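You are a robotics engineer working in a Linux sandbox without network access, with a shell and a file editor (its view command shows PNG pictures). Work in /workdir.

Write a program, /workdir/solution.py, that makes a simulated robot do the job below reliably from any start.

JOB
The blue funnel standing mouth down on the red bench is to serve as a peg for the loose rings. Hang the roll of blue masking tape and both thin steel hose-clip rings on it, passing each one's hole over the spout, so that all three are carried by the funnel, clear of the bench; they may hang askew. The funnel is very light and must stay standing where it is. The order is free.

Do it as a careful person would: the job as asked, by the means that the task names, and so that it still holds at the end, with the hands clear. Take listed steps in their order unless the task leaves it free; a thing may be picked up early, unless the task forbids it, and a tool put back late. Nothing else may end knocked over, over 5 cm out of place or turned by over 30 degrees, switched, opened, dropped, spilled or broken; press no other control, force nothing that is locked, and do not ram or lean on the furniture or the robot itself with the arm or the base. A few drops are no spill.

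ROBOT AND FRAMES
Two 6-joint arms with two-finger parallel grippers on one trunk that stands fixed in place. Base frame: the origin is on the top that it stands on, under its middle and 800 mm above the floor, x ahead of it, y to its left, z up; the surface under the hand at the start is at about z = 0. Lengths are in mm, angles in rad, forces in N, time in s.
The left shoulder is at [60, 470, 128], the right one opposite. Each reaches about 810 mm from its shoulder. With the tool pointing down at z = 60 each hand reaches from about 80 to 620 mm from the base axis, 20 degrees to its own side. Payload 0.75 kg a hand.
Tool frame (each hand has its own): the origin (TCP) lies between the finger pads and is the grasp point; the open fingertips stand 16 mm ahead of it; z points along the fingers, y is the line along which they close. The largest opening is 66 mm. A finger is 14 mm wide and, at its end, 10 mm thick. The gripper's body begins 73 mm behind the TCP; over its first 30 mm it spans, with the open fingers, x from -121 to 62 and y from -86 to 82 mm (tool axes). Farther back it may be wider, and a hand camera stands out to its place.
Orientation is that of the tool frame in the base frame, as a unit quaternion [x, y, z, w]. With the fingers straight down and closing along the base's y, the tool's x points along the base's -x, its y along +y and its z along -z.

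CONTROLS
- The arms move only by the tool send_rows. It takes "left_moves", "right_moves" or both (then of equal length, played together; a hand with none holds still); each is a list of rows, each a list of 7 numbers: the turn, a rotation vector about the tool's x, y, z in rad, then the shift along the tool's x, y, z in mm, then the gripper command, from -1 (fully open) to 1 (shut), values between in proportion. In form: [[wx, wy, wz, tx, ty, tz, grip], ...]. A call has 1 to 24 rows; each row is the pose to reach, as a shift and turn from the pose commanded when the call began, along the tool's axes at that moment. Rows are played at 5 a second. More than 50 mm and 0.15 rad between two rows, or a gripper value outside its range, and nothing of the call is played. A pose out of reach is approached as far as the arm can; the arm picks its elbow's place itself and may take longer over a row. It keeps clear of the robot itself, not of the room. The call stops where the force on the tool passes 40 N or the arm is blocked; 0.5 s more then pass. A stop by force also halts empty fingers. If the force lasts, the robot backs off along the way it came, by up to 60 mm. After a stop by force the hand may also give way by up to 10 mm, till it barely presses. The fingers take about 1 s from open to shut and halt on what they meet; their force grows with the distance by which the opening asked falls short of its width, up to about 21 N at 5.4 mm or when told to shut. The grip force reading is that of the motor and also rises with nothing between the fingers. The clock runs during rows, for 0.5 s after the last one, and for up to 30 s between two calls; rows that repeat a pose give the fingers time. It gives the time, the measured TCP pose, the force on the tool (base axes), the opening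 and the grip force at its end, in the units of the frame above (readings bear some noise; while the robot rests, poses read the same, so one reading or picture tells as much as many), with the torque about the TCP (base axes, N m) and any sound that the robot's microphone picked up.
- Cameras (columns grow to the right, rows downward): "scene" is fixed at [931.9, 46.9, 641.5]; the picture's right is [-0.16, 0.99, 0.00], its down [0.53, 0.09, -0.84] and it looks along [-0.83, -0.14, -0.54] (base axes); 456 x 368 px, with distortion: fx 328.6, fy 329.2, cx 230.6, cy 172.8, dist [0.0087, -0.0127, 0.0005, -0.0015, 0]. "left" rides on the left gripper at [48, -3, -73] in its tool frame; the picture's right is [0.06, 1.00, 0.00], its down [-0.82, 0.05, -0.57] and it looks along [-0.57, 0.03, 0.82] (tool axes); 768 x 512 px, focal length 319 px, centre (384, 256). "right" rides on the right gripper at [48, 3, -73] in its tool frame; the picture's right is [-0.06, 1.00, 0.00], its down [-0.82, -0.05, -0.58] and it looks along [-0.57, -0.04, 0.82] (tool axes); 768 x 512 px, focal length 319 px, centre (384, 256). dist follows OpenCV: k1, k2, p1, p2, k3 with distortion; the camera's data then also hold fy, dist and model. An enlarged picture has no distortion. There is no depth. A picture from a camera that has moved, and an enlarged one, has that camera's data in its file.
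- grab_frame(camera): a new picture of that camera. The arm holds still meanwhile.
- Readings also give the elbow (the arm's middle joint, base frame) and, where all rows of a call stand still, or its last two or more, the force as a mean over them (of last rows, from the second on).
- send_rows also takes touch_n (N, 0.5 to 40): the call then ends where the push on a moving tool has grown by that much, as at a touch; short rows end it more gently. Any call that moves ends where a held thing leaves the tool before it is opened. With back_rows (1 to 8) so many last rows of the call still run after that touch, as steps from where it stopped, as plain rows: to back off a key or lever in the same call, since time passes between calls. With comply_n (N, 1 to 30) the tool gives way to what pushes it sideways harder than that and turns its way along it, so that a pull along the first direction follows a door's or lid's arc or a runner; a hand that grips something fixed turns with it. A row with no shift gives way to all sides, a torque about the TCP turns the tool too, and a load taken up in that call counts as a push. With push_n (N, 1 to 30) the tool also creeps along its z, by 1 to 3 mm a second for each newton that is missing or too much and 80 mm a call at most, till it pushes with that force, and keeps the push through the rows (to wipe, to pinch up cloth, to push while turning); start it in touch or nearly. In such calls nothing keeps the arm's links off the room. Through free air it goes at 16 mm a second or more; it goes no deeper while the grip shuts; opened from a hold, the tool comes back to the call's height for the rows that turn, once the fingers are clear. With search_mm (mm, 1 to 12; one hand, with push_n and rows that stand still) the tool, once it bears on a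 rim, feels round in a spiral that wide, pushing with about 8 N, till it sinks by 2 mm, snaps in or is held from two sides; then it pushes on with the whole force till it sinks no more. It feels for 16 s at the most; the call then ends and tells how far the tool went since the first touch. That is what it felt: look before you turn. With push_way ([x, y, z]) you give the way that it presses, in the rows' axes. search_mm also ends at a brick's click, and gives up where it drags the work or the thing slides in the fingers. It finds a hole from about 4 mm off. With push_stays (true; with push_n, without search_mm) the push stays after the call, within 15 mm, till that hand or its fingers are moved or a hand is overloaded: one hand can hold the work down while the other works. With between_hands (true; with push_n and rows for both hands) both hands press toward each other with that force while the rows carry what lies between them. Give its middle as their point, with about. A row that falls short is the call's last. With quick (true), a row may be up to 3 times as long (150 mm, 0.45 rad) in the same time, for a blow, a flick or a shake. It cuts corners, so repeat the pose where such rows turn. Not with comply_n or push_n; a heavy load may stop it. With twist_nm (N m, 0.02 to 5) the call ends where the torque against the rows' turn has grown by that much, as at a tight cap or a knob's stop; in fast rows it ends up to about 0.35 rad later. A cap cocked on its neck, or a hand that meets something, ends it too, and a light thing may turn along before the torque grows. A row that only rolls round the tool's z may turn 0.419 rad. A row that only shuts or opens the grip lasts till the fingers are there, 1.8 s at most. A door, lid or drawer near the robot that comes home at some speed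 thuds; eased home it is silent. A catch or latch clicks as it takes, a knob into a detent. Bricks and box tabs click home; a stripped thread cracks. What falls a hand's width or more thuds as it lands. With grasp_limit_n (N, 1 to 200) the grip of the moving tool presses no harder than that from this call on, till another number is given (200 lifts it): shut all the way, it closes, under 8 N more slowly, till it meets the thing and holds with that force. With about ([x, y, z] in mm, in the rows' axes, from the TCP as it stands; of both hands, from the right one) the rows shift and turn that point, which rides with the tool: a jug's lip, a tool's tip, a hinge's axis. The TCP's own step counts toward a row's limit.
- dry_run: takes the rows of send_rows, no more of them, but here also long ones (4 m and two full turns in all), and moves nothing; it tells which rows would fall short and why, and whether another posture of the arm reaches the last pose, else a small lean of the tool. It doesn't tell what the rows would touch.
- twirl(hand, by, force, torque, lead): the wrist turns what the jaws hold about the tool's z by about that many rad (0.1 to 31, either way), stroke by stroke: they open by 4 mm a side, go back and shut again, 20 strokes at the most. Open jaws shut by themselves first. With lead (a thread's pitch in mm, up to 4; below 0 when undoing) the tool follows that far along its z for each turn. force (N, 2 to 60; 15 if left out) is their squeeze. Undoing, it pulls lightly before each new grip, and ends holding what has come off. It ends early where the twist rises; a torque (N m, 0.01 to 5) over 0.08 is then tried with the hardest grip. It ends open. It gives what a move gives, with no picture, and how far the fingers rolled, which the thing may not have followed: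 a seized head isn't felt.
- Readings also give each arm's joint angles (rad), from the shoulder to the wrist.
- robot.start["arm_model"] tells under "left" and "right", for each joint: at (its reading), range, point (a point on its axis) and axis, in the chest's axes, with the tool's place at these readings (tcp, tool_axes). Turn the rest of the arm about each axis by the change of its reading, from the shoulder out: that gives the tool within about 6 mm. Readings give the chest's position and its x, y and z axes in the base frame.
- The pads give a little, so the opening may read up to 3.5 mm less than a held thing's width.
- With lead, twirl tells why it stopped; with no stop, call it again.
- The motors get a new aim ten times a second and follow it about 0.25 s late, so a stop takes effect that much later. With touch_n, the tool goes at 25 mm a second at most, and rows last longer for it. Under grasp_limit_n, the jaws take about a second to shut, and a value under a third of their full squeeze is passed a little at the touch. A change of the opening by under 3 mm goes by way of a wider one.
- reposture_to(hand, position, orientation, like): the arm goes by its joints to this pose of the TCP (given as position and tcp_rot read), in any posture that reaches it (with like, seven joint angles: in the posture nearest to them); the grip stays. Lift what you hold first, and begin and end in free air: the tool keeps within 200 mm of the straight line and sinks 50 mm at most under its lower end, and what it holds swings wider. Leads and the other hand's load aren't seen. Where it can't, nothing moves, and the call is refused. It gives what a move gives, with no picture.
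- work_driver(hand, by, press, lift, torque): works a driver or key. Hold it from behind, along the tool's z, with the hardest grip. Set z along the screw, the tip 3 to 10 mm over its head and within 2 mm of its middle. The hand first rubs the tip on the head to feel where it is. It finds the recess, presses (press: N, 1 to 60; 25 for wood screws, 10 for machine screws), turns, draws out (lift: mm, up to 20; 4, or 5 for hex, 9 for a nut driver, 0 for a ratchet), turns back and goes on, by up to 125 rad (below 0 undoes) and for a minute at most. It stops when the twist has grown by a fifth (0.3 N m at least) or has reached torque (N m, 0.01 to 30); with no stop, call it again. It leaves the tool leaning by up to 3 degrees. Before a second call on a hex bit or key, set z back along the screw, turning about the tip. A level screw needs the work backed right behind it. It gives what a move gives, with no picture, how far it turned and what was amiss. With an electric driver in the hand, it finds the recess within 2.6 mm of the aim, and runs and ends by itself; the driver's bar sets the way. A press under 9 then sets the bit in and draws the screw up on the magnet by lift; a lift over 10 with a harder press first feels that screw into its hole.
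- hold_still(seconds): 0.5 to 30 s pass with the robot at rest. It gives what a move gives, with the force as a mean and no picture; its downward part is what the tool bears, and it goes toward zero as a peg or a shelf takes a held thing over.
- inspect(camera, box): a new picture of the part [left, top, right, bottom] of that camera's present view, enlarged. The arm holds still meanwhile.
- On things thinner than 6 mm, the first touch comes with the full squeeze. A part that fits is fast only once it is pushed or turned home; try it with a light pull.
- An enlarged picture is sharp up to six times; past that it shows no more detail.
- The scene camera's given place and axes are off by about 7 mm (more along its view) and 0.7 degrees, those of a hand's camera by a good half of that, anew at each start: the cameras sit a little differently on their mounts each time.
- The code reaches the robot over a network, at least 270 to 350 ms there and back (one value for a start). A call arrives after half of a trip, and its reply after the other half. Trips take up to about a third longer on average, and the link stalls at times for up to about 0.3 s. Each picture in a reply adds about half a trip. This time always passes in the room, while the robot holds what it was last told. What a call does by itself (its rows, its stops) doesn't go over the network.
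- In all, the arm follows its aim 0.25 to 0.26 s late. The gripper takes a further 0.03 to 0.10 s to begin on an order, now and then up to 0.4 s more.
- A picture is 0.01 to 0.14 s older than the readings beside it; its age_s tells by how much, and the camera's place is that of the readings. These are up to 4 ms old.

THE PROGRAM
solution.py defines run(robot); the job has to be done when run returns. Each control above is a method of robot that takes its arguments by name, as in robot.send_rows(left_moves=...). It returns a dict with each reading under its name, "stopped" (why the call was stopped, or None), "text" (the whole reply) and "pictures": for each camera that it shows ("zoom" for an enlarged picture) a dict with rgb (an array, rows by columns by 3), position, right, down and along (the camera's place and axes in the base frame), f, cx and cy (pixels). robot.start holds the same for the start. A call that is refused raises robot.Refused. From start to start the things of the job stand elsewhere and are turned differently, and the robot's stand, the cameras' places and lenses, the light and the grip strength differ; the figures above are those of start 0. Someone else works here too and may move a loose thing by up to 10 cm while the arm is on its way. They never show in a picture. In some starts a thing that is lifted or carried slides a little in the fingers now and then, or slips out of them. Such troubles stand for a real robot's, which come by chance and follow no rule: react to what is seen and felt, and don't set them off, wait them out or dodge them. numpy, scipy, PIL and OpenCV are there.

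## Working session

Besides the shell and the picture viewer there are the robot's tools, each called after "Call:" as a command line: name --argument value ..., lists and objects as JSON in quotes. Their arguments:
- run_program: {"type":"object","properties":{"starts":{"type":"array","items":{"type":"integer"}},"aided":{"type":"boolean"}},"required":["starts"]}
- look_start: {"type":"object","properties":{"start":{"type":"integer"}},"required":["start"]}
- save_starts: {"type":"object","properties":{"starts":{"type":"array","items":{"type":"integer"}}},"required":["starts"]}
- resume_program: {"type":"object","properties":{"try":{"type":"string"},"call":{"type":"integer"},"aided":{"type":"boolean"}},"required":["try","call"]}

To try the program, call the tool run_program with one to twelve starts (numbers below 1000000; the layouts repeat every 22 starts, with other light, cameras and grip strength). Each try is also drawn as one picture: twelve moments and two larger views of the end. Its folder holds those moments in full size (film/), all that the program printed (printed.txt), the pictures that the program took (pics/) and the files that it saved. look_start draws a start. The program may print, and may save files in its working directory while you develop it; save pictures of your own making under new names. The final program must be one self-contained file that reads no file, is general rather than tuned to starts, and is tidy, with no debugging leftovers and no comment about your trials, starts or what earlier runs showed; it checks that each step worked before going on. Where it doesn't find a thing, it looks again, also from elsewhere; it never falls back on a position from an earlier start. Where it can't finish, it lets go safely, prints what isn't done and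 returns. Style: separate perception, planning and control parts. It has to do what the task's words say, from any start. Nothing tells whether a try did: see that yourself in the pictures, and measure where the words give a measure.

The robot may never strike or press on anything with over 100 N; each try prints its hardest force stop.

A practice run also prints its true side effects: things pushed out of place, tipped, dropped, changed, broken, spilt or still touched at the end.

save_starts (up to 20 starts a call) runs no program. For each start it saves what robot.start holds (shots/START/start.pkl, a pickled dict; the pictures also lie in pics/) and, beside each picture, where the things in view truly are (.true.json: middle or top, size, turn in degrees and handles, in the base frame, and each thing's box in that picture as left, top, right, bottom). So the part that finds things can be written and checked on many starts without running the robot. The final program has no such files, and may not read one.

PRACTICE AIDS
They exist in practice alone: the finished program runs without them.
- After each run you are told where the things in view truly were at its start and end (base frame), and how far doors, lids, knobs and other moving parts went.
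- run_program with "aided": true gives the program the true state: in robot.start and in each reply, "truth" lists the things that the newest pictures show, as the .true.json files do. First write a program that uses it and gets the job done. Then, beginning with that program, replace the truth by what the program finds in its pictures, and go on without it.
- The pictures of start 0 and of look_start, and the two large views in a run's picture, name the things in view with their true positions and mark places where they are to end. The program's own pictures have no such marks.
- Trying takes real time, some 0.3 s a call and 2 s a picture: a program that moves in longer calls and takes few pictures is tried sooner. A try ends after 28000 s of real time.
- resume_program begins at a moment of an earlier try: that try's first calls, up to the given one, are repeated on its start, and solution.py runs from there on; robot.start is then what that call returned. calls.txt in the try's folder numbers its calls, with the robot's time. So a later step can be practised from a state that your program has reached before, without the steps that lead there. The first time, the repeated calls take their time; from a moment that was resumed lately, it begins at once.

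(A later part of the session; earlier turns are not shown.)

```bash
cd /workdir/dev && cat parts/25_finding.py parts/30_planning.py
```

```text
# ---- the things themselves --------------------------------------------------

def best_of(sightings, least):
    sightings = [sighting for sighting in sightings if sighting.support >= least]
    return max(sightings, key=lambda sighting: sighting.support, default=None)


def find_blue(view, pattern, outlines_from, middle, half_width, least):
    fits = [fit_outlines(view, outlines_from, upright(place), (12, 6, 3, 1.5, 1), (30, 30, 10), 0.06)
            for place in blue_candidates(view, pattern, middle, half_width)]
    return best_of([fit for fit in fits if angle_between(fit.axis, UP) < 0.25], least)


def find_funnel(view, middle, half_width):
    return find_blue(view, FUNNEL_PATTERN, funnel_outlines, middle, half_width, 0.55)


def find_tapes(view, middle, half_width):
    tape = find_blue(view, TAPE_PATTERN, tape_outlines, middle, half_width, 0.35)
    return [tape] if tape else []


def find_clips(view, middle, half_width):
    clips = []
    for place in clip_candidates(view, middle, half_width):
        top = place + CLIP_HEIGHT * UP
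        guesses = (upright(place + depth * unit(top - view.camera.place)) for depth in (0, -12, 12))
        clip = best_of([fit_outlines(view, clip_outlines, guess, (3, 2, 1, 1), (30, 30, 12), 0.06)
                        for guess in guesses], 0.45)
        if clip:
            clip.housing = find_housing(view, clip.pose)
            clips.append(clip)
    return clips


def find_housing(view, clip):
    """The way from a clip's middle to its screw housing: the pale lump outside the band."""
    ways = heading(full_turn(72))
    points = np.arange(23.0, 28.0)[:, None, None] * ways + 0.8 * CLIP_HEIGHT * UP
    red = view.sample("red", view.project(clip.to_base(points)))
    pale = np.nan_to_num(np.clip(1 - red / max(np.nanmedian(red), 0.1), 0, 1)).mean(0)
    pale = sum(np.roll(pale, shift) for shift in range(-5, 6)) / 11
    return clip.axes @ ways[pale.argmax()] if pale.max() > 0.25 else None


def find_spout(view, expected, half_width):
    """The middle of the spout's tip: a dark disc in a blue rim."""
    step = 0.4
    grid = plane_grid(expected, half_width + 8, step) + expected[2] * UP
    light, blue = (view.sample(name, view.project(grid)) for name in ("light", "blue"))
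    bore, known = annulus_mean(light, 0, 0.7 * SPOUT_BORE / step)
    rim, rim_blue = (annulus_mean(image, 1.05 * SPOUT_BORE / step, 1.3 * SPOUT_BORE / step)[0]
                     for image in (light, blue))
    score = np.where(known > 0.6, (rim - bore) * np.clip(rim_blue / 0.3, 0, 1), 0.0)
    fits = [fit_outlines(view, spout_outlines, upright(place - SPOUT_TOP * UP), (1.5, 0.8, 0.4),
                         (20, 20, 10), 0.004, tolerance=0.2) for place in peaks(score, grid, 0.2, 6, 3)]
    spout = best_of(fits, 0.55)
    return spout.pose.to_base(SPOUT_TOP * UP) if spout else None


class ClutterMap:
    """Where the bench is covered by something other than the job's things, as seen from above."""
    STEP, HALF_WIDTH, MIDDLE = 4.0, 720.0, np.array([200.0, 0.0, 0.0])

    def __init__(self):
        self.grid = plane_grid(self.MIDDLE, self.HALF_WIDTH, self.STEP)
        self.weight = np.full(self.grid.shape[:2], 1e-3)
        self.covered = 0.5 * self.weight

    def add(self, view):
        """Near and steep views count the most."""
        red, blue = (view.sample(name, view.project(self.grid)) for name in ("red", "blue"))
        bare = np.clip(np.maximum(red - 0.08, blue - 0.25) / 0.1, 0, 1)
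        rays = view.camera.place - self.grid
        weight = np.where(np.isfinite(bare), (300 * rays[..., 2] / (rays ** 2).sum(-1)) ** 4, 0.0)
        self.covered += weight * np.nan_to_num(1 - bare)
        self.weight += weight

    def under(self, points):
        """For each point, how likely it is that something stands on the bench below it."""
        cells = np.round((points - self.grid[0, 0])[:, 1::-1] / self.STEP).astype(int)
        cells = tuple(np.clip(cells, 0, len(self.grid) - 1).T)
        return self.covered[cells] / self.weight[cells]


# =============================================================================
# Planning
# =============================================================================

# ---- the arm ----------------------------------------------------------------

UPPER_ARM, FOREARM, WRIST_TO_TCP = 305.9, 300.0, 200.0
TOOL_ON_WRIST = Pose(np.array([WRIST_TO_TCP, 0.0, 0.0]), turn([0.0, np.pi / 2, 0.0]))
TRAVEL_HEIGHT = 200.0                # of the TCP: a held ring then clears the spout


def wrist_of(tool):
    return tool.to_base([0.0, 0.0, -WRIST_TO_TCP])


def joints_of(shoulder, tool):
    """Waist, shoulder, elbow, forearm roll, wrist bend and wrist roll, with the elbow up."""
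    reach = wrist_of(tool) - shoulder
    span = np.linalg.norm(reach)
    lift, fold = np.arccos(np.clip([(span ** 2 + UPPER_ARM ** 2 - FOREARM ** 2) / (2 * span * UPPER_ARM),
                                    (span ** 2 - UPPER_ARM ** 2 - FOREARM ** 2) / (2 * UPPER_ARM * FOREARM)], -1, 1))
    lift += np.arcsin(reach[2] / span)
    forearm = turn([0, 0, bearing(reach)]) @ turn([0, fold - lift, 0])
    wrist = Rotation.from_matrix(forearm.T @ tool.axes @ TOOL_ON_WRIST.axes.T).as_euler("XYX")
    return np.r_[bearing(reach), -lift, fold, wrist]


def frames_of(shoulder, joints):
    """The frames at the elbow, the wrist and the tool."""
    upper_arm = Pose(shoulder, turn([0, 0, joints[0]]) @ turn([0, joints[1], 0]))
    elbow = upper_arm @ Pose(np.array([UPPER_ARM, 0.0, 0.0]), turn([0, joints[2], 0]))
    wrist = elbow @ Pose(np.array([FOREARM, 0.0, 0.0]), Rotation.from_euler("XYX", joints[3:]).as_matrix())
    return elbow, wrist, wrist @ TOOL_ON_WRIST


def backed_off(tool, distance):
    return tool.shifted(-distance * tool.axes[:, 2])


def raised(tool, height=TRAVEL_HEIGHT):
    return tool.shifted(max(height - tool.place[2], 0.0) * UP)


# ---- paths ------------------------------------------------------------------

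def separation(a, b):
    """The distance and the angle between two poses."""
    return np.array([np.linalg.norm(b.place - a.place), np.linalg.norm(rotvec_of(a.axes.T @ b.axes))])


def blend(a, b, share):
    return Pose(a.place + share * (b.place - a.place), a.axes @ turn(share * rotvec_of(a.axes.T @ b.axes)))


def eased(extent, step):
    """Shares of a move of this distance and angle at which to set rows: it starts and ends slowly."""
    count = int(np.ceil(1.5 * max(extent[0] / step, extent[1] / 0.12, 1e-3)))
    shares = np.linspace(0, 1, count + 1)[1:]
    return shares ** 2 * (3 - 2 * shares)


def straight(start, goal, step):
    return [blend(start, goal, share) for share in eased(separation(start, goal), step)]


def route(shoulder, start, goal, step):
    """Up to the travel height, over by the joints, and down."""
    first, last = joints_of(shoulder, raised(start)), joints_of(shoulder, raised(goal))

    def on_the_way(share):
        return raised(frames_of(shoulder, first + share * (last - first))[2])

    probes = [on_the_way(share) for share in np.linspace(0, 1, 7)]
    extent = sum(separation(a, b) for a, b in zip(probes, probes[1:]))
    return (straight(start, raised(start), step) + [on_the_way(share) for share in eased(extent, step)]
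            + straight(raised(goal), goal, step))


# Where a hand looks from: (radius, azimuth toward the other arm, height, yaw from that azimuth, pitch).
LOOKOUTS = ((220, 0.25, 240, 0.0, -0.5), (220, 0.9, 230, 0.0, -0.5), (220, 1.45, 230, 0.0, -0.5),
            (300, 1.35, 270, 0.0, -0.1), (370, 1.15, 270, -0.85, -0.1), (490, 1.25, 230, 0.0, 0.25))
PARKING = (280, 0.3, 300, 0.0, 0.0)


def station(shoulder, radius, azimuth, height, yaw, pitch):
    inward = -np.sign(shoulder[1])
    place = shoulder * FLAT + radius * heading(inward * azimuth) + height * UP
    return Pose(place, tool_axes(inward * (azimuth + yaw), pitch))


# ---- what is in the way -----------------------------------------------------

ARM_BASE = ((72.0, 0.0), (72.0, 78.0), (50.0, 82.0), (50.0, 160.0))
ARM_PLATE = ((106.0, 0.0), (106.0, 11.0))
MAST = ((50.0, 0.0), (50.0, 45.0), (40.0, 50.0), (40.0, 85.0), (22.0, 90.0), (22.0, 450.0))
LOADED_FUNNEL = ((60.0, 0.0), (60.0, 62.0), (32.0, 64.0), (32.0, 85.0), (8.0, 87.0), (6.0, SPOUT_TOP))


def gripper_points(opening):
    """Points on the surface of the fingers, the rail and the cameras, in the tool frame."""
    points = []
    for z, back, front, thickness in ((16, -3, 9, 3), (0, -8, 12, 10), (-20, -15, 14, 18),
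                                      (-40, -24, 22, 26), (-60, -28, 29, 29)):
        points += product((back, front), np.outer((-1, 1), (opening / 2, opening / 2 + thickness)).flat, [z])
    points += product((-38, 0, 30), np.linspace(-84, 84, 9), [-74])
    points += product((-122, -100, -70), (-24, 0, 24), (-95, -140))
    points += product([62], (-10, 10), [-79])
    return np.array(points, float)


def gap_to(points, foot, profile):
    """The least distance from the points to an upright round solid; about zero inside it."""
    radii, heights = np.transpose(profile)
    levels = np.linspace(heights[0], heights[-1], int(heights[-1] / 6) + 2)
    points = points - foot
    outside = np.hypot(points[:, :1], points[:, 1:2]) - np.interp(levels, heights, radii)
    return np.hypot(np.maximum(outside, 0), points[:, 2:] - levels).min()


def crowding(gap, wanted):
    """A cost that grows from 0, at the gap wanted, to 1 at none."""
    return max(1 - gap / wanted, 0.0) ** 2


def posture_cost(shoulder, tool):
    """How awkward this pose of the tool is for the arm; infinite if out of its reach."""
    slack = UPPER_ARM + FOREARM - np.linalg.norm(wrist_of(tool) - shoulder)
    joints = joints_of(shoulder, tool)
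    if slack < 10 or abs(joints[3]) > 1.2 or not 0.25 < joints[4] < 2.1 or abs(joints[5]) > 2.5:
        return np.inf
    elbow, wrist, _ = frames_of(shoulder, joints)
    mast_gap = gap_to(np.linspace(elbow.place, wrist.place, 12), np.zeros(3), MAST) - 35
    return crowding(slack, 70) + 20 * crowding(mast_gap, 40) + 0.08 * joints[5] ** 2


class Surroundings:
    """What a hand has to keep clear of: round solids as (foot, profile, weight), and clutter."""

    def __init__(self, shoulders):
        self.clutter = ClutterMap()
        self.fixtures = [(np.zeros(3), MAST, 20.0)]
        for shoulder in shoulders:
            self.fixtures += [(shoulder * FLAT, ARM_BASE, 20.0), (shoulder * FLAT, ARM_PLATE, 1.0)]

    def cost(self, points, solids, own_place, own_radius):
        """What covers the bench within own_radius of own_place does not count as clutter."""
        cost = sum(weight * crowding(gap_to(points, foot, profile), 25)
                   for foot, profile, weight in self.fixtures + solids if level_distance(foot, own_place) < 330)
        points = points[np.linalg.norm((points - own_place) * FLAT, axis=1) > own_radius]
        exposure = np.interp(points[:, 2], (0, 80, 100, 200, 240), (1.0, 0.6, 0.15, 0.1, 0.0))
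        return cost + 0.3 * (exposure * self.clutter.under(points) ** 2).sum()


# ---- holding the rings ------------------------------------------------------

PAD = np.array([2.5, 0.0, 11.0])     # the part of the pads that takes a ring, in the tool frame
HOVER = 110.0                        # how far back along the fingers an approach begins
YAWS = np.linspace(-2.1, 2.1, 29)    # of the tool, from the way the arm points
PITCHES = (0.0, -0.2, 0.2, -0.4, 0.4, -0.55, 0.55)


@dataclass(frozen=True)
class RingKind:
    """What is known of a kind of ring, and how it is held."""
    name: str
    outlines: Callable
    find: Callable
    outer: float
    hole: float
    height: float
    pinch_offset: float              # from its middle to between the pads
    pinch_height: float              # from its foot to the middle of the pads
    widths: tuple                    # the least and the greatest opening that holding it gives
    opening: float                   # with which the fingers come down round it
    lean: float                      # how far it leans when hung, for a finger to clear the spout

    def middle(self, ring):
        return ring.to_base(self.height / 2 * UP)


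TAPE = RingKind("roll of tape", tape_outlines, find_tapes, TAPE_OUTER, TAPE_INNER, TAPE_HEIGHT,
                pinch_offset=47.0, pinch_height=13.0, widths=(12.0, 26.0), opening=46.0, lean=0.17)
CLIP = RingKind("hose clip", clip_outlines, find_clips, 30.0, 20.0, CLIP_HEIGHT,
                pinch_offset=0.0, pinch_height=7.0, widths=(33.0, 56.0), opening=MAX_OPENING, lean=0.0)


@dataclass(frozen=True)
class Grasp:
    """A way to take a level ring: the tool's yaw and pitch, and the side its middle lies on."""
    kind: RingKind
    yaw: float
    pitch: float
    side: float

    def pose(self, foot):
        axes = tool_axes(self.yaw, self.pitch)
        height = self.kind.pinch_height + 4 * abs(np.sin(self.pitch))
        pads = foot + height * UP - self.side * self.kind.pinch_offset * axes[:, 1]
        return Pose(pads - axes @ PAD, axes)

    def aim(self, tool, ring):
        """The pose to be read at the grasp. A ring seen aslant tells how the hand really leans."""
        truing = turn_between(ring.axis, UP)
        goal = self.pose(tool.place + truing @ (ring.place - tool.place))
        return Pose(goal.place, truing.T @ goal.axes)


def rank_grasps(shoulder, kind, ring, surroundings, solids):
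    """The ways to take this ring off the bench, as (cost, grasp)."""
    foot, ranked = ring.place * FLAT, []
    points = gripper_points(kind.opening)
    sides = (-1.0, 1.0) if kind.pinch_offset else (0.0,)
    for yaw, pitch, side in product(bearing(foot - shoulder) + YAWS, PITCHES, sides):
        grasp = Grasp(kind, yaw, pitch, side)
        tool = grasp.pose(foot)
        cost = 2.5 * pitch ** 2 + max(posture_cost(shoulder, pose) for pose in (tool, raised(backed_off(tool, HOVER))))
        if np.isfinite(cost):
            swept = np.vstack([backed_off(tool, back).to_base(points) for back in (0, 35, 70)])
            cost += surroundings.cost(swept, solids, foot, kind.outer)
            if ring.housing is not None:
                cost += 1.5 * min(abs(ring.housing @ tool.axes[:, 1]) / 0.7, 1.0) ** 4
            ranked.append((cost, grasp))
    return ranked


@dataclass(frozen=True)
class Hold:
    """A ring in the fingers; its pose is in the tool frame."""
    kind: RingKind
    ring: Pose

    def tool_for(self, axes, middle):
        """The pose of the tool that brings the ring's middle to this place."""
        return Pose(middle - axes @ self.kind.middle(self.ring), axes)

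    def askew(self, axes):
        return angle_between(axes @ self.ring.axes[:, 2], UP)


def rank_carries(shoulder, hold, tip, depth, surroundings):
    """The tool's axes for lowering a held ring to this depth under the spout's tip, as (cost, axes)."""
    points, ranked = gripper_points(hold.kind.widths[1]), []
    roll = hold.kind.lean * np.sign(hold.ring.place[1])
    for yaw, pitch in product(bearing(tip - shoulder) + YAWS, np.linspace(-0.6, 0.5, 12)):
        axes = tool_axes(yaw, pitch, roll)
        low, high = hold.tool_for(axes, tip - depth * UP), raised(hold.tool_for(axes, tip + 60 * UP))
        cost = 10 * hold.askew(tool_axes(yaw, pitch)) ** 2 + 3 * max(pitch, 0) ** 2 + 0.5 * pitch ** 2
        cost += max(posture_cost(shoulder, pose) for pose in (low, high)) if cost < 6 else np.inf
        if np.isfinite(cost):
            ranked.append((cost + surroundings.cost(low.to_base(points), [], tip, FUNNEL[0][0] + 15), axes))
    return ranked


def vantages(lens, hold, axes, height):
    """Offsets of a held ring from the spout's tip, this high over it, that leave the tip in view;
    the steepest and nearest views come first."""
    tool, ranked = hold.tool_for(axes, np.zeros(3)), []
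    eye = tool.to_base(lens.camera.place)
    way = unit(eye * FLAT)
    for shift in np.arange(-45.0, 61.0, 7.5):
        tip = -height * UP - shift * way
        passing = level_distance(eye + (tip - eye) * eye[2] / (eye[2] - tip[2]), np.zeros(3))
        margin = max(hold.kind.hole - passing, passing - hold.kind.outer)
        if margin > 8 and lens.shows(tool.to_local(tip + 25 * way)):
            ranked.append((angle_between(eye - tip, UP) + 0.004 * abs(shift) + 2 * crowding(margin, 18), -tip))
    return [offset for _, offset in sorted(ranked, key=itemgetter(0))]
```

```bash
cd /workdir/dev && cat parts/40_control.py parts/50_job.py hook.py build.sh show.py common.py
```

```text
# =============================================================================
# Control
# =============================================================================

MAX_ROWS, MAX_CALL_TURN = 24, 2.0
MAX_ROW = np.array([45.0, 0.135])                         # distance and angle between two rows
MAX_LEAD = np.array([0.025, 0.08, 0.04, 0.03, 0.03, 0.03])   # of each joint's command over its reading


class Setback(Exception):
    """A step did not work; the message says how."""


def friction_leads(shoulder, tool):
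    """How far each joint's command must at least lead it, turning forward and turning back."""
    load = level_distance(tool.place, shoulder) / 500
    return (np.array([0.0, 0.0, 0.008, 0.0, 0.002, 0.0]),
            np.array([0.0, -0.030 * load, -0.008, 0.0, -0.005, 0.0]))


class Hand:
    """One arm with its gripper and its camera."""

    def __init__(self, robot, side):
        self.robot, self.side = robot, side
        start = robot.start
        shoulder_on_chest = np.asarray(start["arm_model"][side]["point"][1])
        self.shoulder = start["chest position"] + shoulder_on_chest @ np.asarray(start["chest axes"])
        self.read(start)
        self.command, self.grip = self.pose, -1.0
        self.lens = View(start["pictures"][side])
        self.lens.camera = self.pose.inverse() @ self.lens.camera
        self.mount_error = None

    def read(self, reply):
        self.pose = Pose(np.asarray(reply[f"{self.side}_position"], float),
                         Rotation.from_quat(reply[f"{self.side}_tcp_rot"]).as_matrix())
        self.opening = float(reply[f"{self.side}_gripper_width"])

    def rows(self, commands):
        steps = [self.command.inverse() @ command for command in commands]
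        return {f"{self.side}_moves": [[*map(float, rotvec_of(step.axes)), *map(float, step.place), self.grip]
                                       for step in steps]}

    def send(self, commands):
        """Plays the commanded poses, in as many calls as it takes."""
        while commands:
            turned = [separation(self.command, command)[1] > MAX_CALL_TURN for command in commands[:MAX_ROWS]]
            count = (turned + [True]).index(True)
            reply = self.robot.send_rows(**self.rows(commands[:count]))
            self.read(reply)
            self.command, commands = commands[count - 1], commands[count:]
            if reply["stopped"]:
                self.command = self.pose
                raise Setback(f"the {self.side} arm {reply['stopped']}")

    def follow(self, path):
        """Takes the tool along the path; each joint's command leads by what its friction holds back."""
        joints = joints_of(self.shoulder, self.pose)
        lead = np.clip(wrap(joints_of(self.shoulder, self.command) - joints), -MAX_LEAD, MAX_LEAD)
        commands = [self.command]
        for pose in path + path[-1:]:
            goal = joints_of(self.shoulder, pose)
            way = np.where(np.abs(goal - joints) > 0.002, np.sign(goal - joints), 0)
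            forward, back = friction_leads(self.shoulder, pose)
            lead = np.select([way > 0, way < 0], [np.maximum(lead, forward), np.minimum(lead, back)], lead)
            joints = np.where(way != 0, goal, joints)
            last, command = commands[-1], frames_of(self.shoulder, goal + lead)[2]
            count = int(max(separation(last, command) / MAX_ROW)) + 1
            commands += [blend(last, command, row / count) for row in range(1, count + 1)]
        self.send(commands[1:])

    def move(self, goal, step=20.0, tolerance=np.inf):
        """Goes straight there, and nudges the tool on while it rests farther off than tolerance."""
        for _ in range(3):
            self.follow(straight(self.pose, goal, step))
            if separation(self.pose, goal)[0] <= tolerance:
                break

    def travel(self, goal, step=40.0):
        self.follow(route(self.shoulder, self.pose, goal, step))

    def can_reach(self, *goals):
        path = route(self.shoulder, self.pose, goals[0], 400.0)[3::4] + list(goals)
        return "fall short" not in self.robot.dry_run(**self.rows(path))["text"]

    def set_opening(self, opening):
        grip = float(np.clip(1 - 2 * opening / MAX_OPENING, -1, 1))
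        if grip != self.grip:
            self.grip = grip
            self.send([self.command] * 3)

    def look(self, point=None, half_width=None):
        """A new picture: the whole view, or enlarged to hold half_width round a point."""
        if point is None:
            view = View(self.robot.grab_frame(camera=self.side)["pictures"][self.side])
        else:
            box = self.lens.box_around(self.pose.to_local(point), half_width)
            view = View(self.robot.inspect(camera=self.side, box=box)["pictures"]["zoom"])
        self.pose = view.camera @ self.lens.camera.inverse()
        if self.mount_error is not None:
            view.camera = view.camera.shifted(self.pose.axes @ self.mount_error)
        view.mask_fingers(self.pose, self.opening)
        return view


# =============================================================================
# The job
# =============================================================================

WORK_MIDDLE, WORK_HALF_WIDTH = np.array([140.0, 180.0, 0.0]), 400.0
ATTEMPTS = 6                         # for each ring
RELEASE_GAP = 7.0                    # how far over its seat a ring is let go


class Job:
    def __init__(self, robot):
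        self.robot = robot
        self.hands = [Hand(robot, side) for side in ("left", "right")]
        self.hand = self.hands[0]
        self.surroundings = Surroundings([hand.shoulder for hand in self.hands])
        self.funnel = None
        self.tip = None
        self.loose = {TAPE: [], CLIP: []}
        self.hung = []

    # ---- searching ----------------------------------------------------------

    def note(self, view):
        self.surroundings.clutter.add(view)
        middle = view.bench_point()
        if not self.hung:
            funnel = find_funnel(view, middle, 300)
            self.funnel = best_of([s for s in (self.funnel, funnel) if s], 0)
        for kind, known in self.loose.items():
            for ring in kind.find(view, middle, 260):
                same = [other for other in known if level_distance(other.place, ring.place) < 45]
                known[:] = [other for other in known if not any(other is s for s in same)] + [best_of([ring, *same], 0)]
            known.sort(key=lambda ring: -ring.support)

    def survey(self, hand):
        views = []
        for lookout in LOOKOUTS:
            hand.travel(station(hand.shoulder, *lookout))
            views.append(hand.look())
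            self.note(views[-1])
        if hand.mount_error is None:
            hand.mount_error = mount_error(views[::-1], hand.pose, hand.opening)

    def locate(self, kind):
        if not self.loose[kind]:
            self.note(self.hand.look())
        if not self.loose[kind]:
            self.survey(self.hand)
        return self.loose[kind].pop(0) if self.loose[kind] else None

    def solids(self):
        solids = [(self.tip * FLAT, LOADED_FUNNEL if self.hung else FUNNEL, 20.0)]
        return solids + [(ring.place * FLAT, ((kind.outer, 0.0), (kind.outer, kind.height)), 2.0)
                         for kind, rings in self.loose.items() for ring in rings]

    # ---- picking ------------------------------------------------------------

    def choose_grasp(self, kind, ring, near=None):
        hand = self.hand
        ranked = rank_grasps(hand.shoulder, kind, ring, self.surroundings, self.solids())
        if near:
            ranked = [(cost + 0.3 * abs(wrap(grasp.yaw - near.yaw)), grasp) for cost, grasp in ranked]
        for margin in (8.0, 0.0):
            for _, grasp in sorted(ranked, key=itemgetter(0))[:30]:
                goal = grasp.aim(hand.pose, ring) if near else grasp.pose(ring.place * FLAT)
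                inward = unit((hand.shoulder - goal.place) * FLAT)
                if hand.can_reach(backed_off(goal, HOVER), goal.shifted(margin * (inward - UP / 2))):
                    return grasp
        raise Setback(f"there is no way to take the {kind.name}")

    def look_again(self, kind, ring, slack):
        found = kind.find(self.hand.look(ring.place, kind.outer + slack + 10), ring.place, slack)
        found = [other for other in found if level_distance(other.place, ring.place) < slack]
        if not found:
            raise Setback(f"the {kind.name} is not where it was")
        return min(found, key=lambda other: level_distance(other.place, ring.place))

    def pick(self, kind, ring):
        hand = self.hand
        grasp = self.choose_grasp(kind, ring)
        hand.travel(backed_off(grasp.pose(ring.place * FLAT), HOVER))
        self.surroundings.clutter.add(hand.look())
        ring = self.look_again(kind, ring, 50)
        grasp = self.choose_grasp(kind, ring, near=grasp)
        hand.set_opening(kind.opening)
        hover = backed_off(grasp.aim(hand.pose, ring), HOVER)
        distance, angle = separation(hand.pose, hover)
        hand.travel(hover) if distance > 50 or angle > 0.4 else hand.move(hover)
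        for back, slack in ((45, 25), (22, 15), (0, 12)):
            ring = self.look_again(kind, ring, slack)
            hand.move(backed_off(grasp.aim(hand.pose, ring), back), step=15, tolerance=2 + back / 10)
        ring = self.look_again(kind, ring, 12)
        goal = grasp.aim(hand.pose, ring)
        if separation(hand.pose, goal)[0] > 3:
            hand.move(goal, tolerance=2)
        held = hand.pose.inverse() @ ring.pose
        hand.set_opening(0)
        hand.move(backed_off(hand.pose, 35), step=10)
        return self.check_hold(Hold(kind, Pose(held.place * [1, 0, 1] + [0, grasp.side * kind.pinch_offset, 0], held.axes)))

    def check_hold(self, hold):
        hand, kind = self.hand, hold.kind
        if not kind.widths[0] < hand.opening < kind.widths[1]:
            raise Setback(f"the {kind.name} is not in the fingers")
        view = hand.look(hand.pose.to_base(hold.ring.place), kind.outer + 15)
        ring = fit_outlines(view, kind.outlines, hand.pose @ hold.ring, (6, 3, 1.5, 1), 8, 0.15)
        if ring.support < 0.25:
            raise Setback(f"the {kind.name} is not seen in the fingers")
        return Hold(kind, hand.pose.inverse() @ ring.pose)

    # ---- hanging ------------------------------------------------------------

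    def sight_spout(self, slack):
        tip = find_spout(self.hand.look(self.tip, slack + 8), self.tip, slack)
        if tip is not None:
            self.tip = tip
        return tip is not None

    def hang(self, hold):
        hand, kind = self.hand, hold.kind
        depth = SPOUT_TOP - seat_height(kind.hole) - (self.hung.count(kind) + 0.5) * kind.height - RELEASE_GAP
        axes = min(rank_carries(hand.shoulder, hold, self.tip, depth, self.surroundings), key=itemgetter(0))[1]
        for offset in vantages(hand.lens, hold, axes, 50 + kind.height / 2)[:4]:
            hand.travel(hold.tool_for(axes, self.tip + offset), step=30)
            hold = self.check_hold(hold)
            if self.sight_spout(35):
                break
        else:
            raise Setback("the spout is not seen")
        for above in (kind.height / 2 + 12, -kind.height / 2, -depth + 22):
            hand.move(hold.tool_for(axes, self.tip + above * UP), step=12, tolerance=3.0)
            hold = self.check_hold(hold)
            self.sight_spout(12)
        hand.move(hold.tool_for(axes, self.tip - depth * UP), step=8, tolerance=3.0)
        hand.look()
        hand.set_opening(hand.opening + 12)
        hand.look()
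        hand.move(backed_off(hand.pose, 25), step=8)
        hand.move(backed_off(hand.pose, 85), step=15)
        hand.set_opening(MAX_OPENING)
        hand.look()
        hand.look(self.tip - 60 * UP, 65)
        self.hung.append(kind)

    def withdraw(self):
        hand = self.hand
        hand.look()
        hand.set_opening(max(hand.opening + 12, 46))
        hand.move(backed_off(hand.pose, float(np.clip(140 - hand.pose.place[2], 0, 70))))
        hand.move(raised(hand.pose))
        hand.set_opening(MAX_OPENING)

    def run(self):
        self.survey(self.hand)
        self.tip = self.funnel.place * FLAT + SPOUT_TOP * UP
        for kind in (TAPE, CLIP, CLIP):
            for _ in range(3):
                try:
                    ring = self.locate(kind)
                    if ring:
                        self.hang(self.pick(kind, ring))
                    break
                except Setback as setback:
                    print(setback)
                    self.withdraw()
        self.hand.travel(station(self.hand.shoulder, *PARKING))


def run(robot):
    Job(robot).run()


# ---------------- development hook (not part of the final program) ----------------
import pickle as _pickle, builtins as _b, traceback as _tb, time as _time
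np.set_printoptions(precision=1, suppress=True, linewidth=220)
_LOG = open('log.txt', 'a')
_S = dict(n=0, t=0.0, truth={}, data=[], hand=None)
def log(*a): _b.print(*a, file=_LOG, flush=True)
def print(*a):
    log('PRINT', *a); _b.print(*a)
def _truth(r):
    for n in ('funnel', 'masking tape', 'hose clip'):
        ts = [t for t in (r.get('truth') or []) if t['name'] == n]
        if ts:
            s = ' '.join('%s t%.0f' % (np.array(t['centre'], float), t.get('tilt', 0)) for t in ts)
            v = np.array([[*t['centre'], t.get('tilt', 0)] for t in ts], float); o = _S['truth'].get(n)
            if o is None or o.shape != v.shape or np.abs(o - v).max() > 1.5: log('      truth', n, s); _S['truth'][n] = v
class _Robot:
    def __init__(s, robot): s._r = robot; s.start = robot.start; s.Refused = robot.Refused; s.n = 0; _truth(robot.start)
    def __getattr__(s, name):
        f = getattr(s._r, name)
        def call(**kw):
            s.n += 1
            r = f(**kw)
            if name == 'send_rows':
                side = 'left' if 'left_moves' in kw else 'right'
                rows = kw[side + '_moves']
                log('  #%d rows %s n=%d d=%s t=%.1f p=%s w=%.1f F=%s %s' % (s.n, side[0], len(rows), np.array(rows[-1][3:6]), r['time'], np.array(r[side + '_position']), r[side + '_gripper_width'], np.array(r[side + '_force']).round(), r['stopped'] or ''))
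                if r['stopped'] or 'sound' in r['text'].lower() or 'short' in r['text']: log('    TEXT', [l[:170] for l in r['text'].split('\n') if not l.startswith(('left_', 'right_', 'chest', 'time', 'left joints', 'right joints', 'stops so', 'stopped'))])
            elif name == 'dry_run':
                if 'fall short' in r['text']: log('  #%d dry' % s.n, r['text'][:200].replace('\n', ' '))
            _truth(r)
            for k, c in (r.get('pictures') or {}).items(): _S['last'] = c
            return r
        return call
_look = Hand.look
def _look2(self, *a, **k):
    v = _look(self, *a, **k)
    v.index = len(_S['data']); _S['hand'] = self
    _S['data'].append(dict(cam=_S['last'], p=self.pose.place, R=self.pose.axes, w=self.opening, mount=self.mount_error, fits=[], call=self.robot.n))
    log('  #%d look %d %s' % (self.robot.n, v.index, 'zoom' if a else ''))
    return v
Hand.look = _look2
def _rel(p):
    return _S['hand'].pose.to_local(p) if _S['hand'] else p
_fit = fit_outlines
def fit_outlines(view, fn, *a, **k):
    s = _fit(view, fn, *a, **k)
    if hasattr(view, 'index'):
        _S['data'][view.index]['fits'].append((fn.__name__, s.pose.place, s.pose.axes, s.support))
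        if s.support > 0.3 and abs(s.support - _S.get('sup', 0)) + np.abs(s.place - _S.get('pl', 0)).max() / 20 > 0.05:
            _S['sup'], _S['pl'] = s.support, s.place
            p = s.pose.to_base(SPOUT_TOP * UP) if fn is spout_outlines else s.place
            log('     fit %s s=%.2f at %s tilt %s | in tool %s %s' % (fn.__name__[:-9], s.support, p, np.degrees(s.axis[:2]), _rel(p), np.degrees((s.axis @ _S['hand'].pose.axes)[:2])))
    return s
def _wrap(name):
    f = getattr(Job, name)
    def g(self, *a, **k):
        t = _time.process_time()
        log('>', name, *[getattr(x, 'name', None) or getattr(x, 'side', '') for x in a])
        r = f(self, *a, **k)
        log('<', name, ('yaw %.2f pitch %.2f side %d' % (r.yaw, r.pitch, r.side)) if isinstance(r, Grasp) else r if isinstance(r, bool) else '', 'cpu %.1f' % (_time.process_time() - t))
        return r
    setattr(Job, name, g)
for _n in ('survey', 'choose_grasp', 'pick', 'hang'):
    if hasattr(Job, _n): _wrap(_n)
_follow = Hand.follow
def _follow2(self, path):
    _follow(self, path)
    log('     err', self.pose.place - path[-1].place, np.degrees(rotvec_of(self.pose.axes @ path[-1].axes.T)))
Hand.follow = _follow2
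_run = run
def run(robot):
    try: _run(_Robot(robot))
    except BaseException:
        log(_tb.format_exc()); raise
    finally:
        for d in _S['data']:
            d['cam'] = dict(d['cam']); d['cam']['rgb'] = cv2.imencode('.png', d['cam']['rgb'])[1]
        _pickle.dump(_S['data'], open('data.pkl', 'wb'))
#!/bin/sh
cd /workdir/dev
if [ "$1" = final ]; then cat parts/*.py > ../solution.py; else cat parts/*.py hook.py $1 > ../solution.py; fi
python3 -m py_compile ../solution.py
import sys
from common import *
def load(run):
    D=pickle.load(open(glob.glob(f'/workdir/runs/{run}*/data.pkl')[-1],'rb'))
    for d in D: d['cam']['rgb']=cv2.imdecode(d['cam']['rgb'],1)
    return D
def view_of(d):
    v=View(d['cam']); v.rgb=d['cam']['rgb']; v.tool=Pose(d['p'],d['R'])
    if d['w'] is not None:
        if d['mount'] is not None: v.camera=v.camera.shifted(d['R']@d['mount'])
        v.mask_fingers(v.tool,d['w'])
    return v
def drawn(d,i,least=0.2):
    v=view_of(d); im=v.rgb.copy(); y=20
    best={}
    for n,p,R,s in d['fits']:
        k=(n,tuple(np.round(p[:2]/60)))
        if s>least and s>best.get(k,(0,))[0]: best[k]=(s,n,p,R)
    for s,n,p,R in best.values():
        if n in globals(): drawfit(im,v,Sighting(Pose(p,R),s),globals()[n])
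        cv2.putText(im,'%s %.2f'%(n[:5],s),(70,y),0,0.7,(255,255,0),2); y+=24
    cv2.putText(im,str(i),(5,28),0,1,(0,255,0),2)
    return im
if __name__=='__main__':
    D=load(sys.argv[1]); idx=[]
    for a in sys.argv[2].split(','):
        a=a.split('-'); idx+=list(range(int(a[0]),min(int(a[-1])+1,len(D))))
    cols=int(sys.argv[3]) if len(sys.argv)>3 else 4
    w=min(768,1800//cols)
    mont([drawn(D[i],i,2 if len(sys.argv)>4 else 0.2) for i in idx],cols=cols,w=w,h=w*2//3)
import sys, pickle, glob, json, time
sys.path.insert(0,'/workdir/dev')
from mont import mont
for f in sorted(glob.glob('/workdir/dev/parts/[1-3]*.py')): exec(compile(open(f).read(),f,'exec'))
np.set_printoptions(precision=2, suppress=True, linewidth=200)
def truepos(d):
    t=d['truth']; f=t['funnel'][0]; y=np.radians(f['yaw'])
    F=np.array(f['centre'])*[1,1,0]-10*np.array([np.cos(y),np.sin(y),0])
    T=np.array(t['masking tape'][0]['centre'])*[1,1,0]
    Cs=[np.array(c['centre'])*[1,1,0]+3.5*np.array([-np.sin(np.radians(c['yaw'])),np.cos(np.radians(c['yaw'])),0]) for c in t['hose clip']]
    return F,T,Cs
def loadD(f):
    D=pickle.load(open(f,'rb'))
    DD=[d for d in D if d['tag']=='survey']
    sh=mount_error([View(d['cam']) for d in DD],Pose(DD[0]['p'],DD[0]['R']),DD[0]['w'])
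    for d in D: d['mount']=sh
    return D
def mkview(d):
    v=View(d['cam']); v.rgb=d['cam']['rgb']
    if not d['tag'].startswith('scene'):
        v.camera=v.camera.shifted(d['R']@d['mount']); v.mask_fingers(Pose(d['p'],d['R']),d['w'])
    return v
def drawfit(im,v,s,fn,col=(255,255,0)):
    for o in fn(s.pose.to_local(v.camera.place)):
        for u in v.project(s.pose.to_base(o.points)):
            if np.abs(u).max()<5000: cv2.circle(im,tuple(u.round().astype(int)),1,col,-1)
```

```bash
cd /workdir && ls runs | tail -20; ls runs/014_start0; cat runs/014_start0/log.txt | cut -c1-200 | head -150
```

```text
004_start21
005_start2
005_start31
006_start10
006_start21
007_start21
008_start0
009_start0
009_start1
009_start17
009_start2
009_start3
009_start5
010_start0
011_start0
011_start4
012_start0
012_start4
013_start0
014_start0
calls.txt
data.pkl
film
film.png
log.txt
pics
printed.txt
solution.py
      truth funnel [221. 102.  63.] t0
      truth masking tape [270. 250.  13.] t0
      truth hose clip [139. -53.   6.] t0 [ 66. 296.   6.] t0
> survey left
  #1 rows l n=11 d=[-1.8 95.2 98.3] t=3.1 p=[271.2 414.3 240.7] w=66.0 F=[ 2. -1.  4.] 
     err [-2.  -1.4  0.7] [-0.5 -0.6 -0.2]
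  #2 look 0 
     fit clip s=0.86 at [ 75.5 279.3  -3.6] tilt [-4.1  1.3] | in tool [  22.2 -178.6  289. ] [30.6  0.1]
  #3 rows l n=12 d=[  30.1 -132.8   32.4] t=10.7 p=[196.8 297.9 229.5] w=66.0 F=[ 3. -2.  6.] 
     err [ 0.   0.1 -0.5] [0.3 0.  0.1]
  #4 look 1 
     fit funnel s=0.71 at [219.9  93.5  10.8] tilt [-1.4  2.7] | in tool [-258.3 -109.6  106.5] [30.2  0.9]
     fit tape s=1.00 at [266.9 231.6   7.7] tilt [-0.9  3.4] | in tool [-190.8   13.   147.9] [30.5  1.7]
     fit clip s=0.88 at [ 60.1 273.   -2.4] tilt [-3.3  2.8] | in tool [ -54.6 -123.6  233.9] [31.3 -0.5]
     fit clip s=0.41 at [375.1 467.2  47. ] tilt [12.9 -1. ] | in tool [-69.5 244.2 171.5] [19.3  9.8]
     fit clip s=0.41 at [373.7 465.5  49.1] tilt [12.9 -0.4] | in tool [-68.8 242.1 169.4] [19.7 10.2]
     fit clip s=0.41 at [377.8 470.2  42.2] tilt [13.7 -1. ] | in tool [-71.2 248.2 176. ] [18.7 10.4]
  #5 rows l n=10 d=[  32.7 -115.    11.5] t=16.5 p=[ 85.9 250.6 228.2] w=66.0 F=[  2. -12.   5.] 
     err [-0.6 -1.1 -1.8] [ 0.1 -0.2 -0. ]
  #6 look 2 
     fit funnel s=0.80 at [206.8  96.5   7.4] tilt [-0.1  2.5] | in tool [-253.6  100.2  113.5] [29.7  0.5]
     fit funnel s=0.31 at [-23.1 -60.  -30.9] tilt [1.7 3.7] | in tool [-383.6 -146.9   84. ] [30.5  2.5]
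     fit funnel s=0.45 at [208.7  94.6   8.5] tilt [-13.6  11. ] | in tool [-254.9  101.9  111.5] [ 37.2 -11.9]
     fit clip s=0.84 at [ 47.2 275.9  -1.3] tilt [-4.1  2.1] | in tool [-84.6 -37.1 215.1] [29.8 -3.5]
  #7 rows l n=9 d=[-53.2  31.6 -75.1] t=22.4 p=[125.1 179.3 271.7] w=66.0 F=[-2. 11. -8.] 
     err [-0.6  1.9  1.7] [-0.  -0.5 -0.3]
  #8 look 3 
     fit funnel s=0.86 at [206.   93.9  10.4] tilt [-0.1  2.6] | in tool [-125.1   57.7  251.2] [8.1 1.1]
     fit tape s=0.98 at [253.7 230.7   4.1] tilt [-0.1  2.8] | in tool [ -2.8 133.3 270.1] [8.3 1.2]
     fit clip s=0.74 at [134.1 -80.3   7. ] tilt [0.7 3.8] | in tool [-279.4  -49.7  238.5] [9.  2.1]
     fit clip s=0.74 at [134.3 -82.1   5.1] tilt [0.8 4.3] | in tool [-281.4  -50.   240.2] [9.5 2.3]
  #9 rows l n=17 d=[-61.3  75.   -3.9] t=29.5 p=[212.2 134.1 269.6] w=66.0 F=[-6. 12. -8.] 
     err [ 1.1  1.7 -0.4] [-0.1  0.5  0.3]
  #10 look 4 
     fit funnel s=0.88 at [212.4  89.7   8.8] tilt [-0.2  2.3] | in tool [-40.6 -41.5 258.1] [7. 2.]
     fit tape s=0.93 at [260.1 227.6   3.1] tilt [-0.8  1.5] | in tool [-46.5 104.3 263. ] [7.3 1.1]
     fit clip s=0.96 at [140.6 -76.3  14.5] tilt [1.5 1.4] | in tool [ -20.  -221.3  255.1] [5.1 1.6]
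     fit clip s=0.33 at [492.  219.1   2.9] tilt [3.6 1.3] | in tool [-269.5  163.9  238.8] [3.1 2.2]
  #11 rows l n=16 d=[ -43.  -122.8   36.4] t=37.6 p=[216.3   5.3 230.4] w=66.0 F=[-6. 17. -7.] 
     err [1.8 0.2 0.4] [ 0.5 -0.3  0.3]
  #12 look 5 
     fit clip s=0.93 at [133.1 -72.8   9.4] tilt [2.  1.8] | in tool [   8.  -106.2  224.5] [-12.8   3.1]
     fit clip s=0.42 at [382.4  78.6  14.7] tilt [6.3 1.5] | in tool [ 68.9 178.5 206.8] [-14.4   7. ]
     fit clip s=0.44 at [373.7  79.   26.6] tilt [7.8 0.6] | in tool [ 69.1 170.6 194.4] [-15.7   8.2]
     fit clip s=0.42 at [385.6  78.4  10.3] tilt [5.7 2. ] | in tool [ 68.8 181.5 211.4] [-13.7   6.6]
< survey  cpu 17.8
> pick roll of tape 
> choose_grasp roll of tape 
< choose_grasp yaw -1.01 pitch 0.00 side 1 cpu 1.1
  #14 rows l n=13 d=[207.6  74.   47.4] t=45.6 p=[226.6 204.2 135.9] w=66.0 F=[ 2. -2.  7.] 
     err [-2.  -0.1  1.9] [-0.6  0.1 -0.2]
  #15 look 6 
  #16 look 7 zoom
     fit tape s=0.85 at [263.9 236.9  -1.3] tilt [-0.7  3. ] | in tool [  9.1  49.4 136.4] [2.4 0.8]
> choose_grasp roll of tape 
< choose_grasp yaw -1.00 pitch 0.00 side 1 cpu 1.1
  #18 rows l n=3 d=[0. 0. 0.] t=50.0 p=[226.1 205.  134.1] w=46.0 F=[-1.  2.  3.] 
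  #19 rows l n=3 d=[18.4  6.4 -5.4] t=51.5 p=[223.  222.8 134.1] w=46.0 F=[  6. -12.   2.] 
     err [0.1 0.5 0.1] [ 0.2 -0.3 -0.1]
  #20 look 8 zoom
     fit tape s=0.81 at [265.1 237.4  -0. ] tilt [-1.   2.9] | in tool [ -3.2  44.8 133.8] [0.1 0.1]
  #21 rows l n=8 d=[ 1.8 -1.2 70. ] t=54.7 p=[223.3 219.   72.5] w=46.0 F=[ 1. -3.  7.] 
     err [-0.4 -0.1  3.3] [-0.4 -0.   0.4]
  #22 look 9 zoom
     fit tape s=0.74 at [264.9 241.2  -0.9] tilt [-1.2  2.7] | in tool [ 0.5 47.7 72.5] [-0.3 -0.3]
  #23 rows l n=4 d=[ 0.8  3.2 26.6] t=57.1 p=[224.9 219.2  45.8] w=46.0 F=[ 2. -3.  7.] 
     err [0.3 1.  0.4] [-0.4 -0.1 -0.5]
  #24 look 10 zoom
     fit tape s=0.69 at [264.8 242.6  -0.8] tilt [-1.2  2.8] | in tool [ 1.7 46.6 46.1] [-0.4  0.1]
  #25 rows l n=4 d=[ 0.8 -0.2 22.6] t=59.5 p=[226.4 219.3  24. ] w=46.0 F=[ 2. -3.  6.] 
     err [0.8 1.9 0.4] [ 0.5 -0.2 -0.2]
  #26 rows l n=2 d=[-1.2 -1.7  0.4] t=60.8 p=[226.7 217.6  21.9] w=46.0 F=[ 3. -2.  7.] 
     err [ 1.1  0.2 -1.7] [ 0.2 -0.2  0.3]
  #27 rows l n=2 d=[-1.  -1.2 -9.5] t=62.0 p=[223.8 217.8  22.9] w=46.0 F=[ 6. -9. -6.] 
     err [-1.8  0.4 -0.7] [ 0.   0.2 -0.1]
  #28 look 11 zoom
     fit tape s=0.52 at [264.6 244.4  -0.6] tilt [-1.3  2.3] | in tool [ 2.  48.7 22.9] [-0.2 -0.4]
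  #29 rows l n=3 d=[0. 0. 0.] t=64.5 p=[223.3 218.1  22.9] w=17.7 F=[ 7. -9.  1.] 
      truth masking tape [269. 247.  13.] t0
  #30 rows l n=7 d=[ -4.1   1.  -38. ] t=66.8 p=[223.1 221.7  56.3] w=17.7 F=[ -0.   2. -11.] 
      truth masking tape [269. 251.  46.] t0
     err [ 0.3  1.9 -1.6] [ 0.1 -0.1 -0.1]
  #31 look 12 zoom
     fit tape s=0.39 at [263.3 245.2  32.9] tilt [-1.4  2.3] | in tool [-0.3 46.7 23.1] [-0.  -0.5]
< pick  cpu 3.7
> hang 
  #32 rows l n=18 d=[ -59.2 -134.7 -116.6] t=72.3 p=[137.8 100.6 189.8] w=17.7 F=[0. 0. 2.] 
      truth masking tape [197. 111. 192.] t12
     err [-1.7 -1.7 -0.2] [-0.  -0.5 -0. ]
  #33 look 13 zoom
     fit tape s=0.36 at [188.  104.1 175. ] tilt [-10.7  -1. ] | in tool [-0.3 46.7 23.1] [-0.1 -0.5]
  #34 look 14 zoom
     fit spout s=0.81 at [207.4 102.3 121. ] tilt [0.2 0.5] | in tool [-3.8 56.1 79.4] [ 0.6 10.5]
  #35 rows l n=7 d=[-3.4 13.9 46.5] t=76.1 p=[160.2 100.2 147.1] w=17.8 F=[ 1. -2.  6.] 
      truth masking tape [218. 109. 147.] t11
     err [ 0.4  1.5 -1. ] [ 0.2  0.2 -0.1]
  #36 look 15 zoom
     fit tape s=0.35 at [210.5 103.  130.9] tilt [-9.9 -1.1] | in tool [-1.1 46.6 24. ] [-0.  -0.4]
  #37 look 16 zoom
     fit spout s=0.82 at [209.1 104.1 120.7] tilt [0.1 0.5] | in tool [-0.1 43.6 33.6] [0.8 9.8]
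  #38 rows l n=6 d=[ 1.2 -2.9 34.7] t=79.6 p=[164.5 102.1 113.5] w=17.8 F=[ 1. -3.  6.] 
      truth masking tape [222. 111. 114.] t11
     err [3.2 0.8 1.8] [ 0.2 -0.2  0.2]
  #39 rows l n=2 d=[-0.5 -3.5  1.2] t=80.8 p=[163.3 101.7 109.8] w=17.8 F=[ 1. -5.  5.] 
      truth masking tape [221. 111. 110.] t11
     err [ 2.   0.4 -1.9] [-0.1 -0.   0.2]
  #40 look 17 zoom
     fit tape s=0.36 at [213.5 104.7  94.1] tilt [-10.3  -0.9] | in tool [-1.  46.6 24.1] [-0.1 -0.4]
  #41 look 18 zoom
     fit spout s=0.40 at [209.8 105.9 120.8] tilt [0.1 0.3] | in tool [ 0.3 47.7 -3.1] [ 0.2 10. ]
  #42 rows l n=6 d=[ 0.1 -6.7 36.5] t=84.3 p=[162.5 100.9  73.6] w=17.8 F=[ 2. -3.  5.] 
      truth masking tape [220. 109.  74.] t11
     err [ 1.1 -0.3  0.9] [ 0.1 -0.3 -0.2]
  #43 look 19 zoom
     fit tape s=0.34 at [212.9 103.8  58.1] tilt [-10.4  -1.3] | in tool [-0.9 46.5 24. ] [-0.3 -0.3]
  #44 look 20 zoom
  #45 rows l n=6 d=[ 0.7 -5.4 22.7] t=87.6 p=[159.4  99.5  55.1] w=17.8 F=[-2. -4. 13.] 
      truth masking tape [217. 107.  55.] t11
     err [-2.  -1.7  4.4] [-0.7 -0.4 -0.1]
  #46 rows l n=2 d=[1.6 1.4 4.6] t=88.9 p=[158.   99.5  52.5] w=17.8 F=[-4. -4. 15.] 
      truth masking tape [216. 107.  52.] t11
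     err [-3.4 -1.7  1.8] [-0.6  0.2 -0.3]
  #47 rows l n=2 d=[2.9 4.6 2.3] t=90.1 p=[163.5 102.3  49.3] w=17.8 F=[-4.  2.  8.] 
      truth funnel [229. 105.  63.] t0
      truth masking tape [221. 110.  50.] t11
     err [ 2.1  1.1 -1.4] [ 0.2 -0.4 -0.2]
  #48 look 21 
  #49 rows l n=3 d=[0. 0. 0.] t=92.3 p=[164.1 103.7  47.6] w=29.4 F=[-3.  2.  8.] 
      truth funnel [236. 106.  63.] t0
      truth masking tape [227. 112.  47.] t11
  #50 look 22 
  #51 rows l n=6 d=[ -7.   1. -42.] t=94.9 p=[160.3 103.7  70.1] w=29.6 F=[ 0.  3. -9.] 
     err [ 0.1  0.9 -2.1] [0.2 0.3 0.3]
  #52 rows l n=10 d=[  0.2  -0.6 -85.3] t=97.7 p=[144.3 101.6 154. ] w=29.6 F=[ 1. -1. -9.] 
     err [-1.5  0.4  0.2] [-0.1 -0.1  0.1]
  #53 rows l n=3 d=[0. 0. 0.] t=99.6 p=[144.2 101.2 155.2] w=65.5 F=[ 1. -4. -5.] 
  #54 look 23 
  #55 look 24 zoom
< hang  cpu 2.8
> pick hose clip 
> choose_grasp hose clip 
< choose_grasp yaw -2.17 pitch 0.40 side 0 cpu 0.3
  #57 rows l n=17 d=[-139.1    2.9   50.9] t=105.6 p=[168.  -40.5 123.4] w=65.5 F=[ 2. -4.  7.] 
     err [ 2.  -1.   2.4] [-0.1 -0.2 -0. ]
  #58 look 25 
  #59 look 26 zoom
     fit clip s=0.94 at [139.5 -68.3   0.4] tilt [2.2 1.5] | in tool [ 11.3  -8.9 127.5] [-19.8   1.4]
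> choose_grasp hose clip 
< choose_grasp yaw -2.17 pitch 0.40 side 0 cpu 0.2
  #61 rows l n=3 d=[ 10.7  -4.1 -14.9] t=109.5 p=[170.5 -24.4 113.8] w=65.5 F=[  7. -20.   1.] 
```

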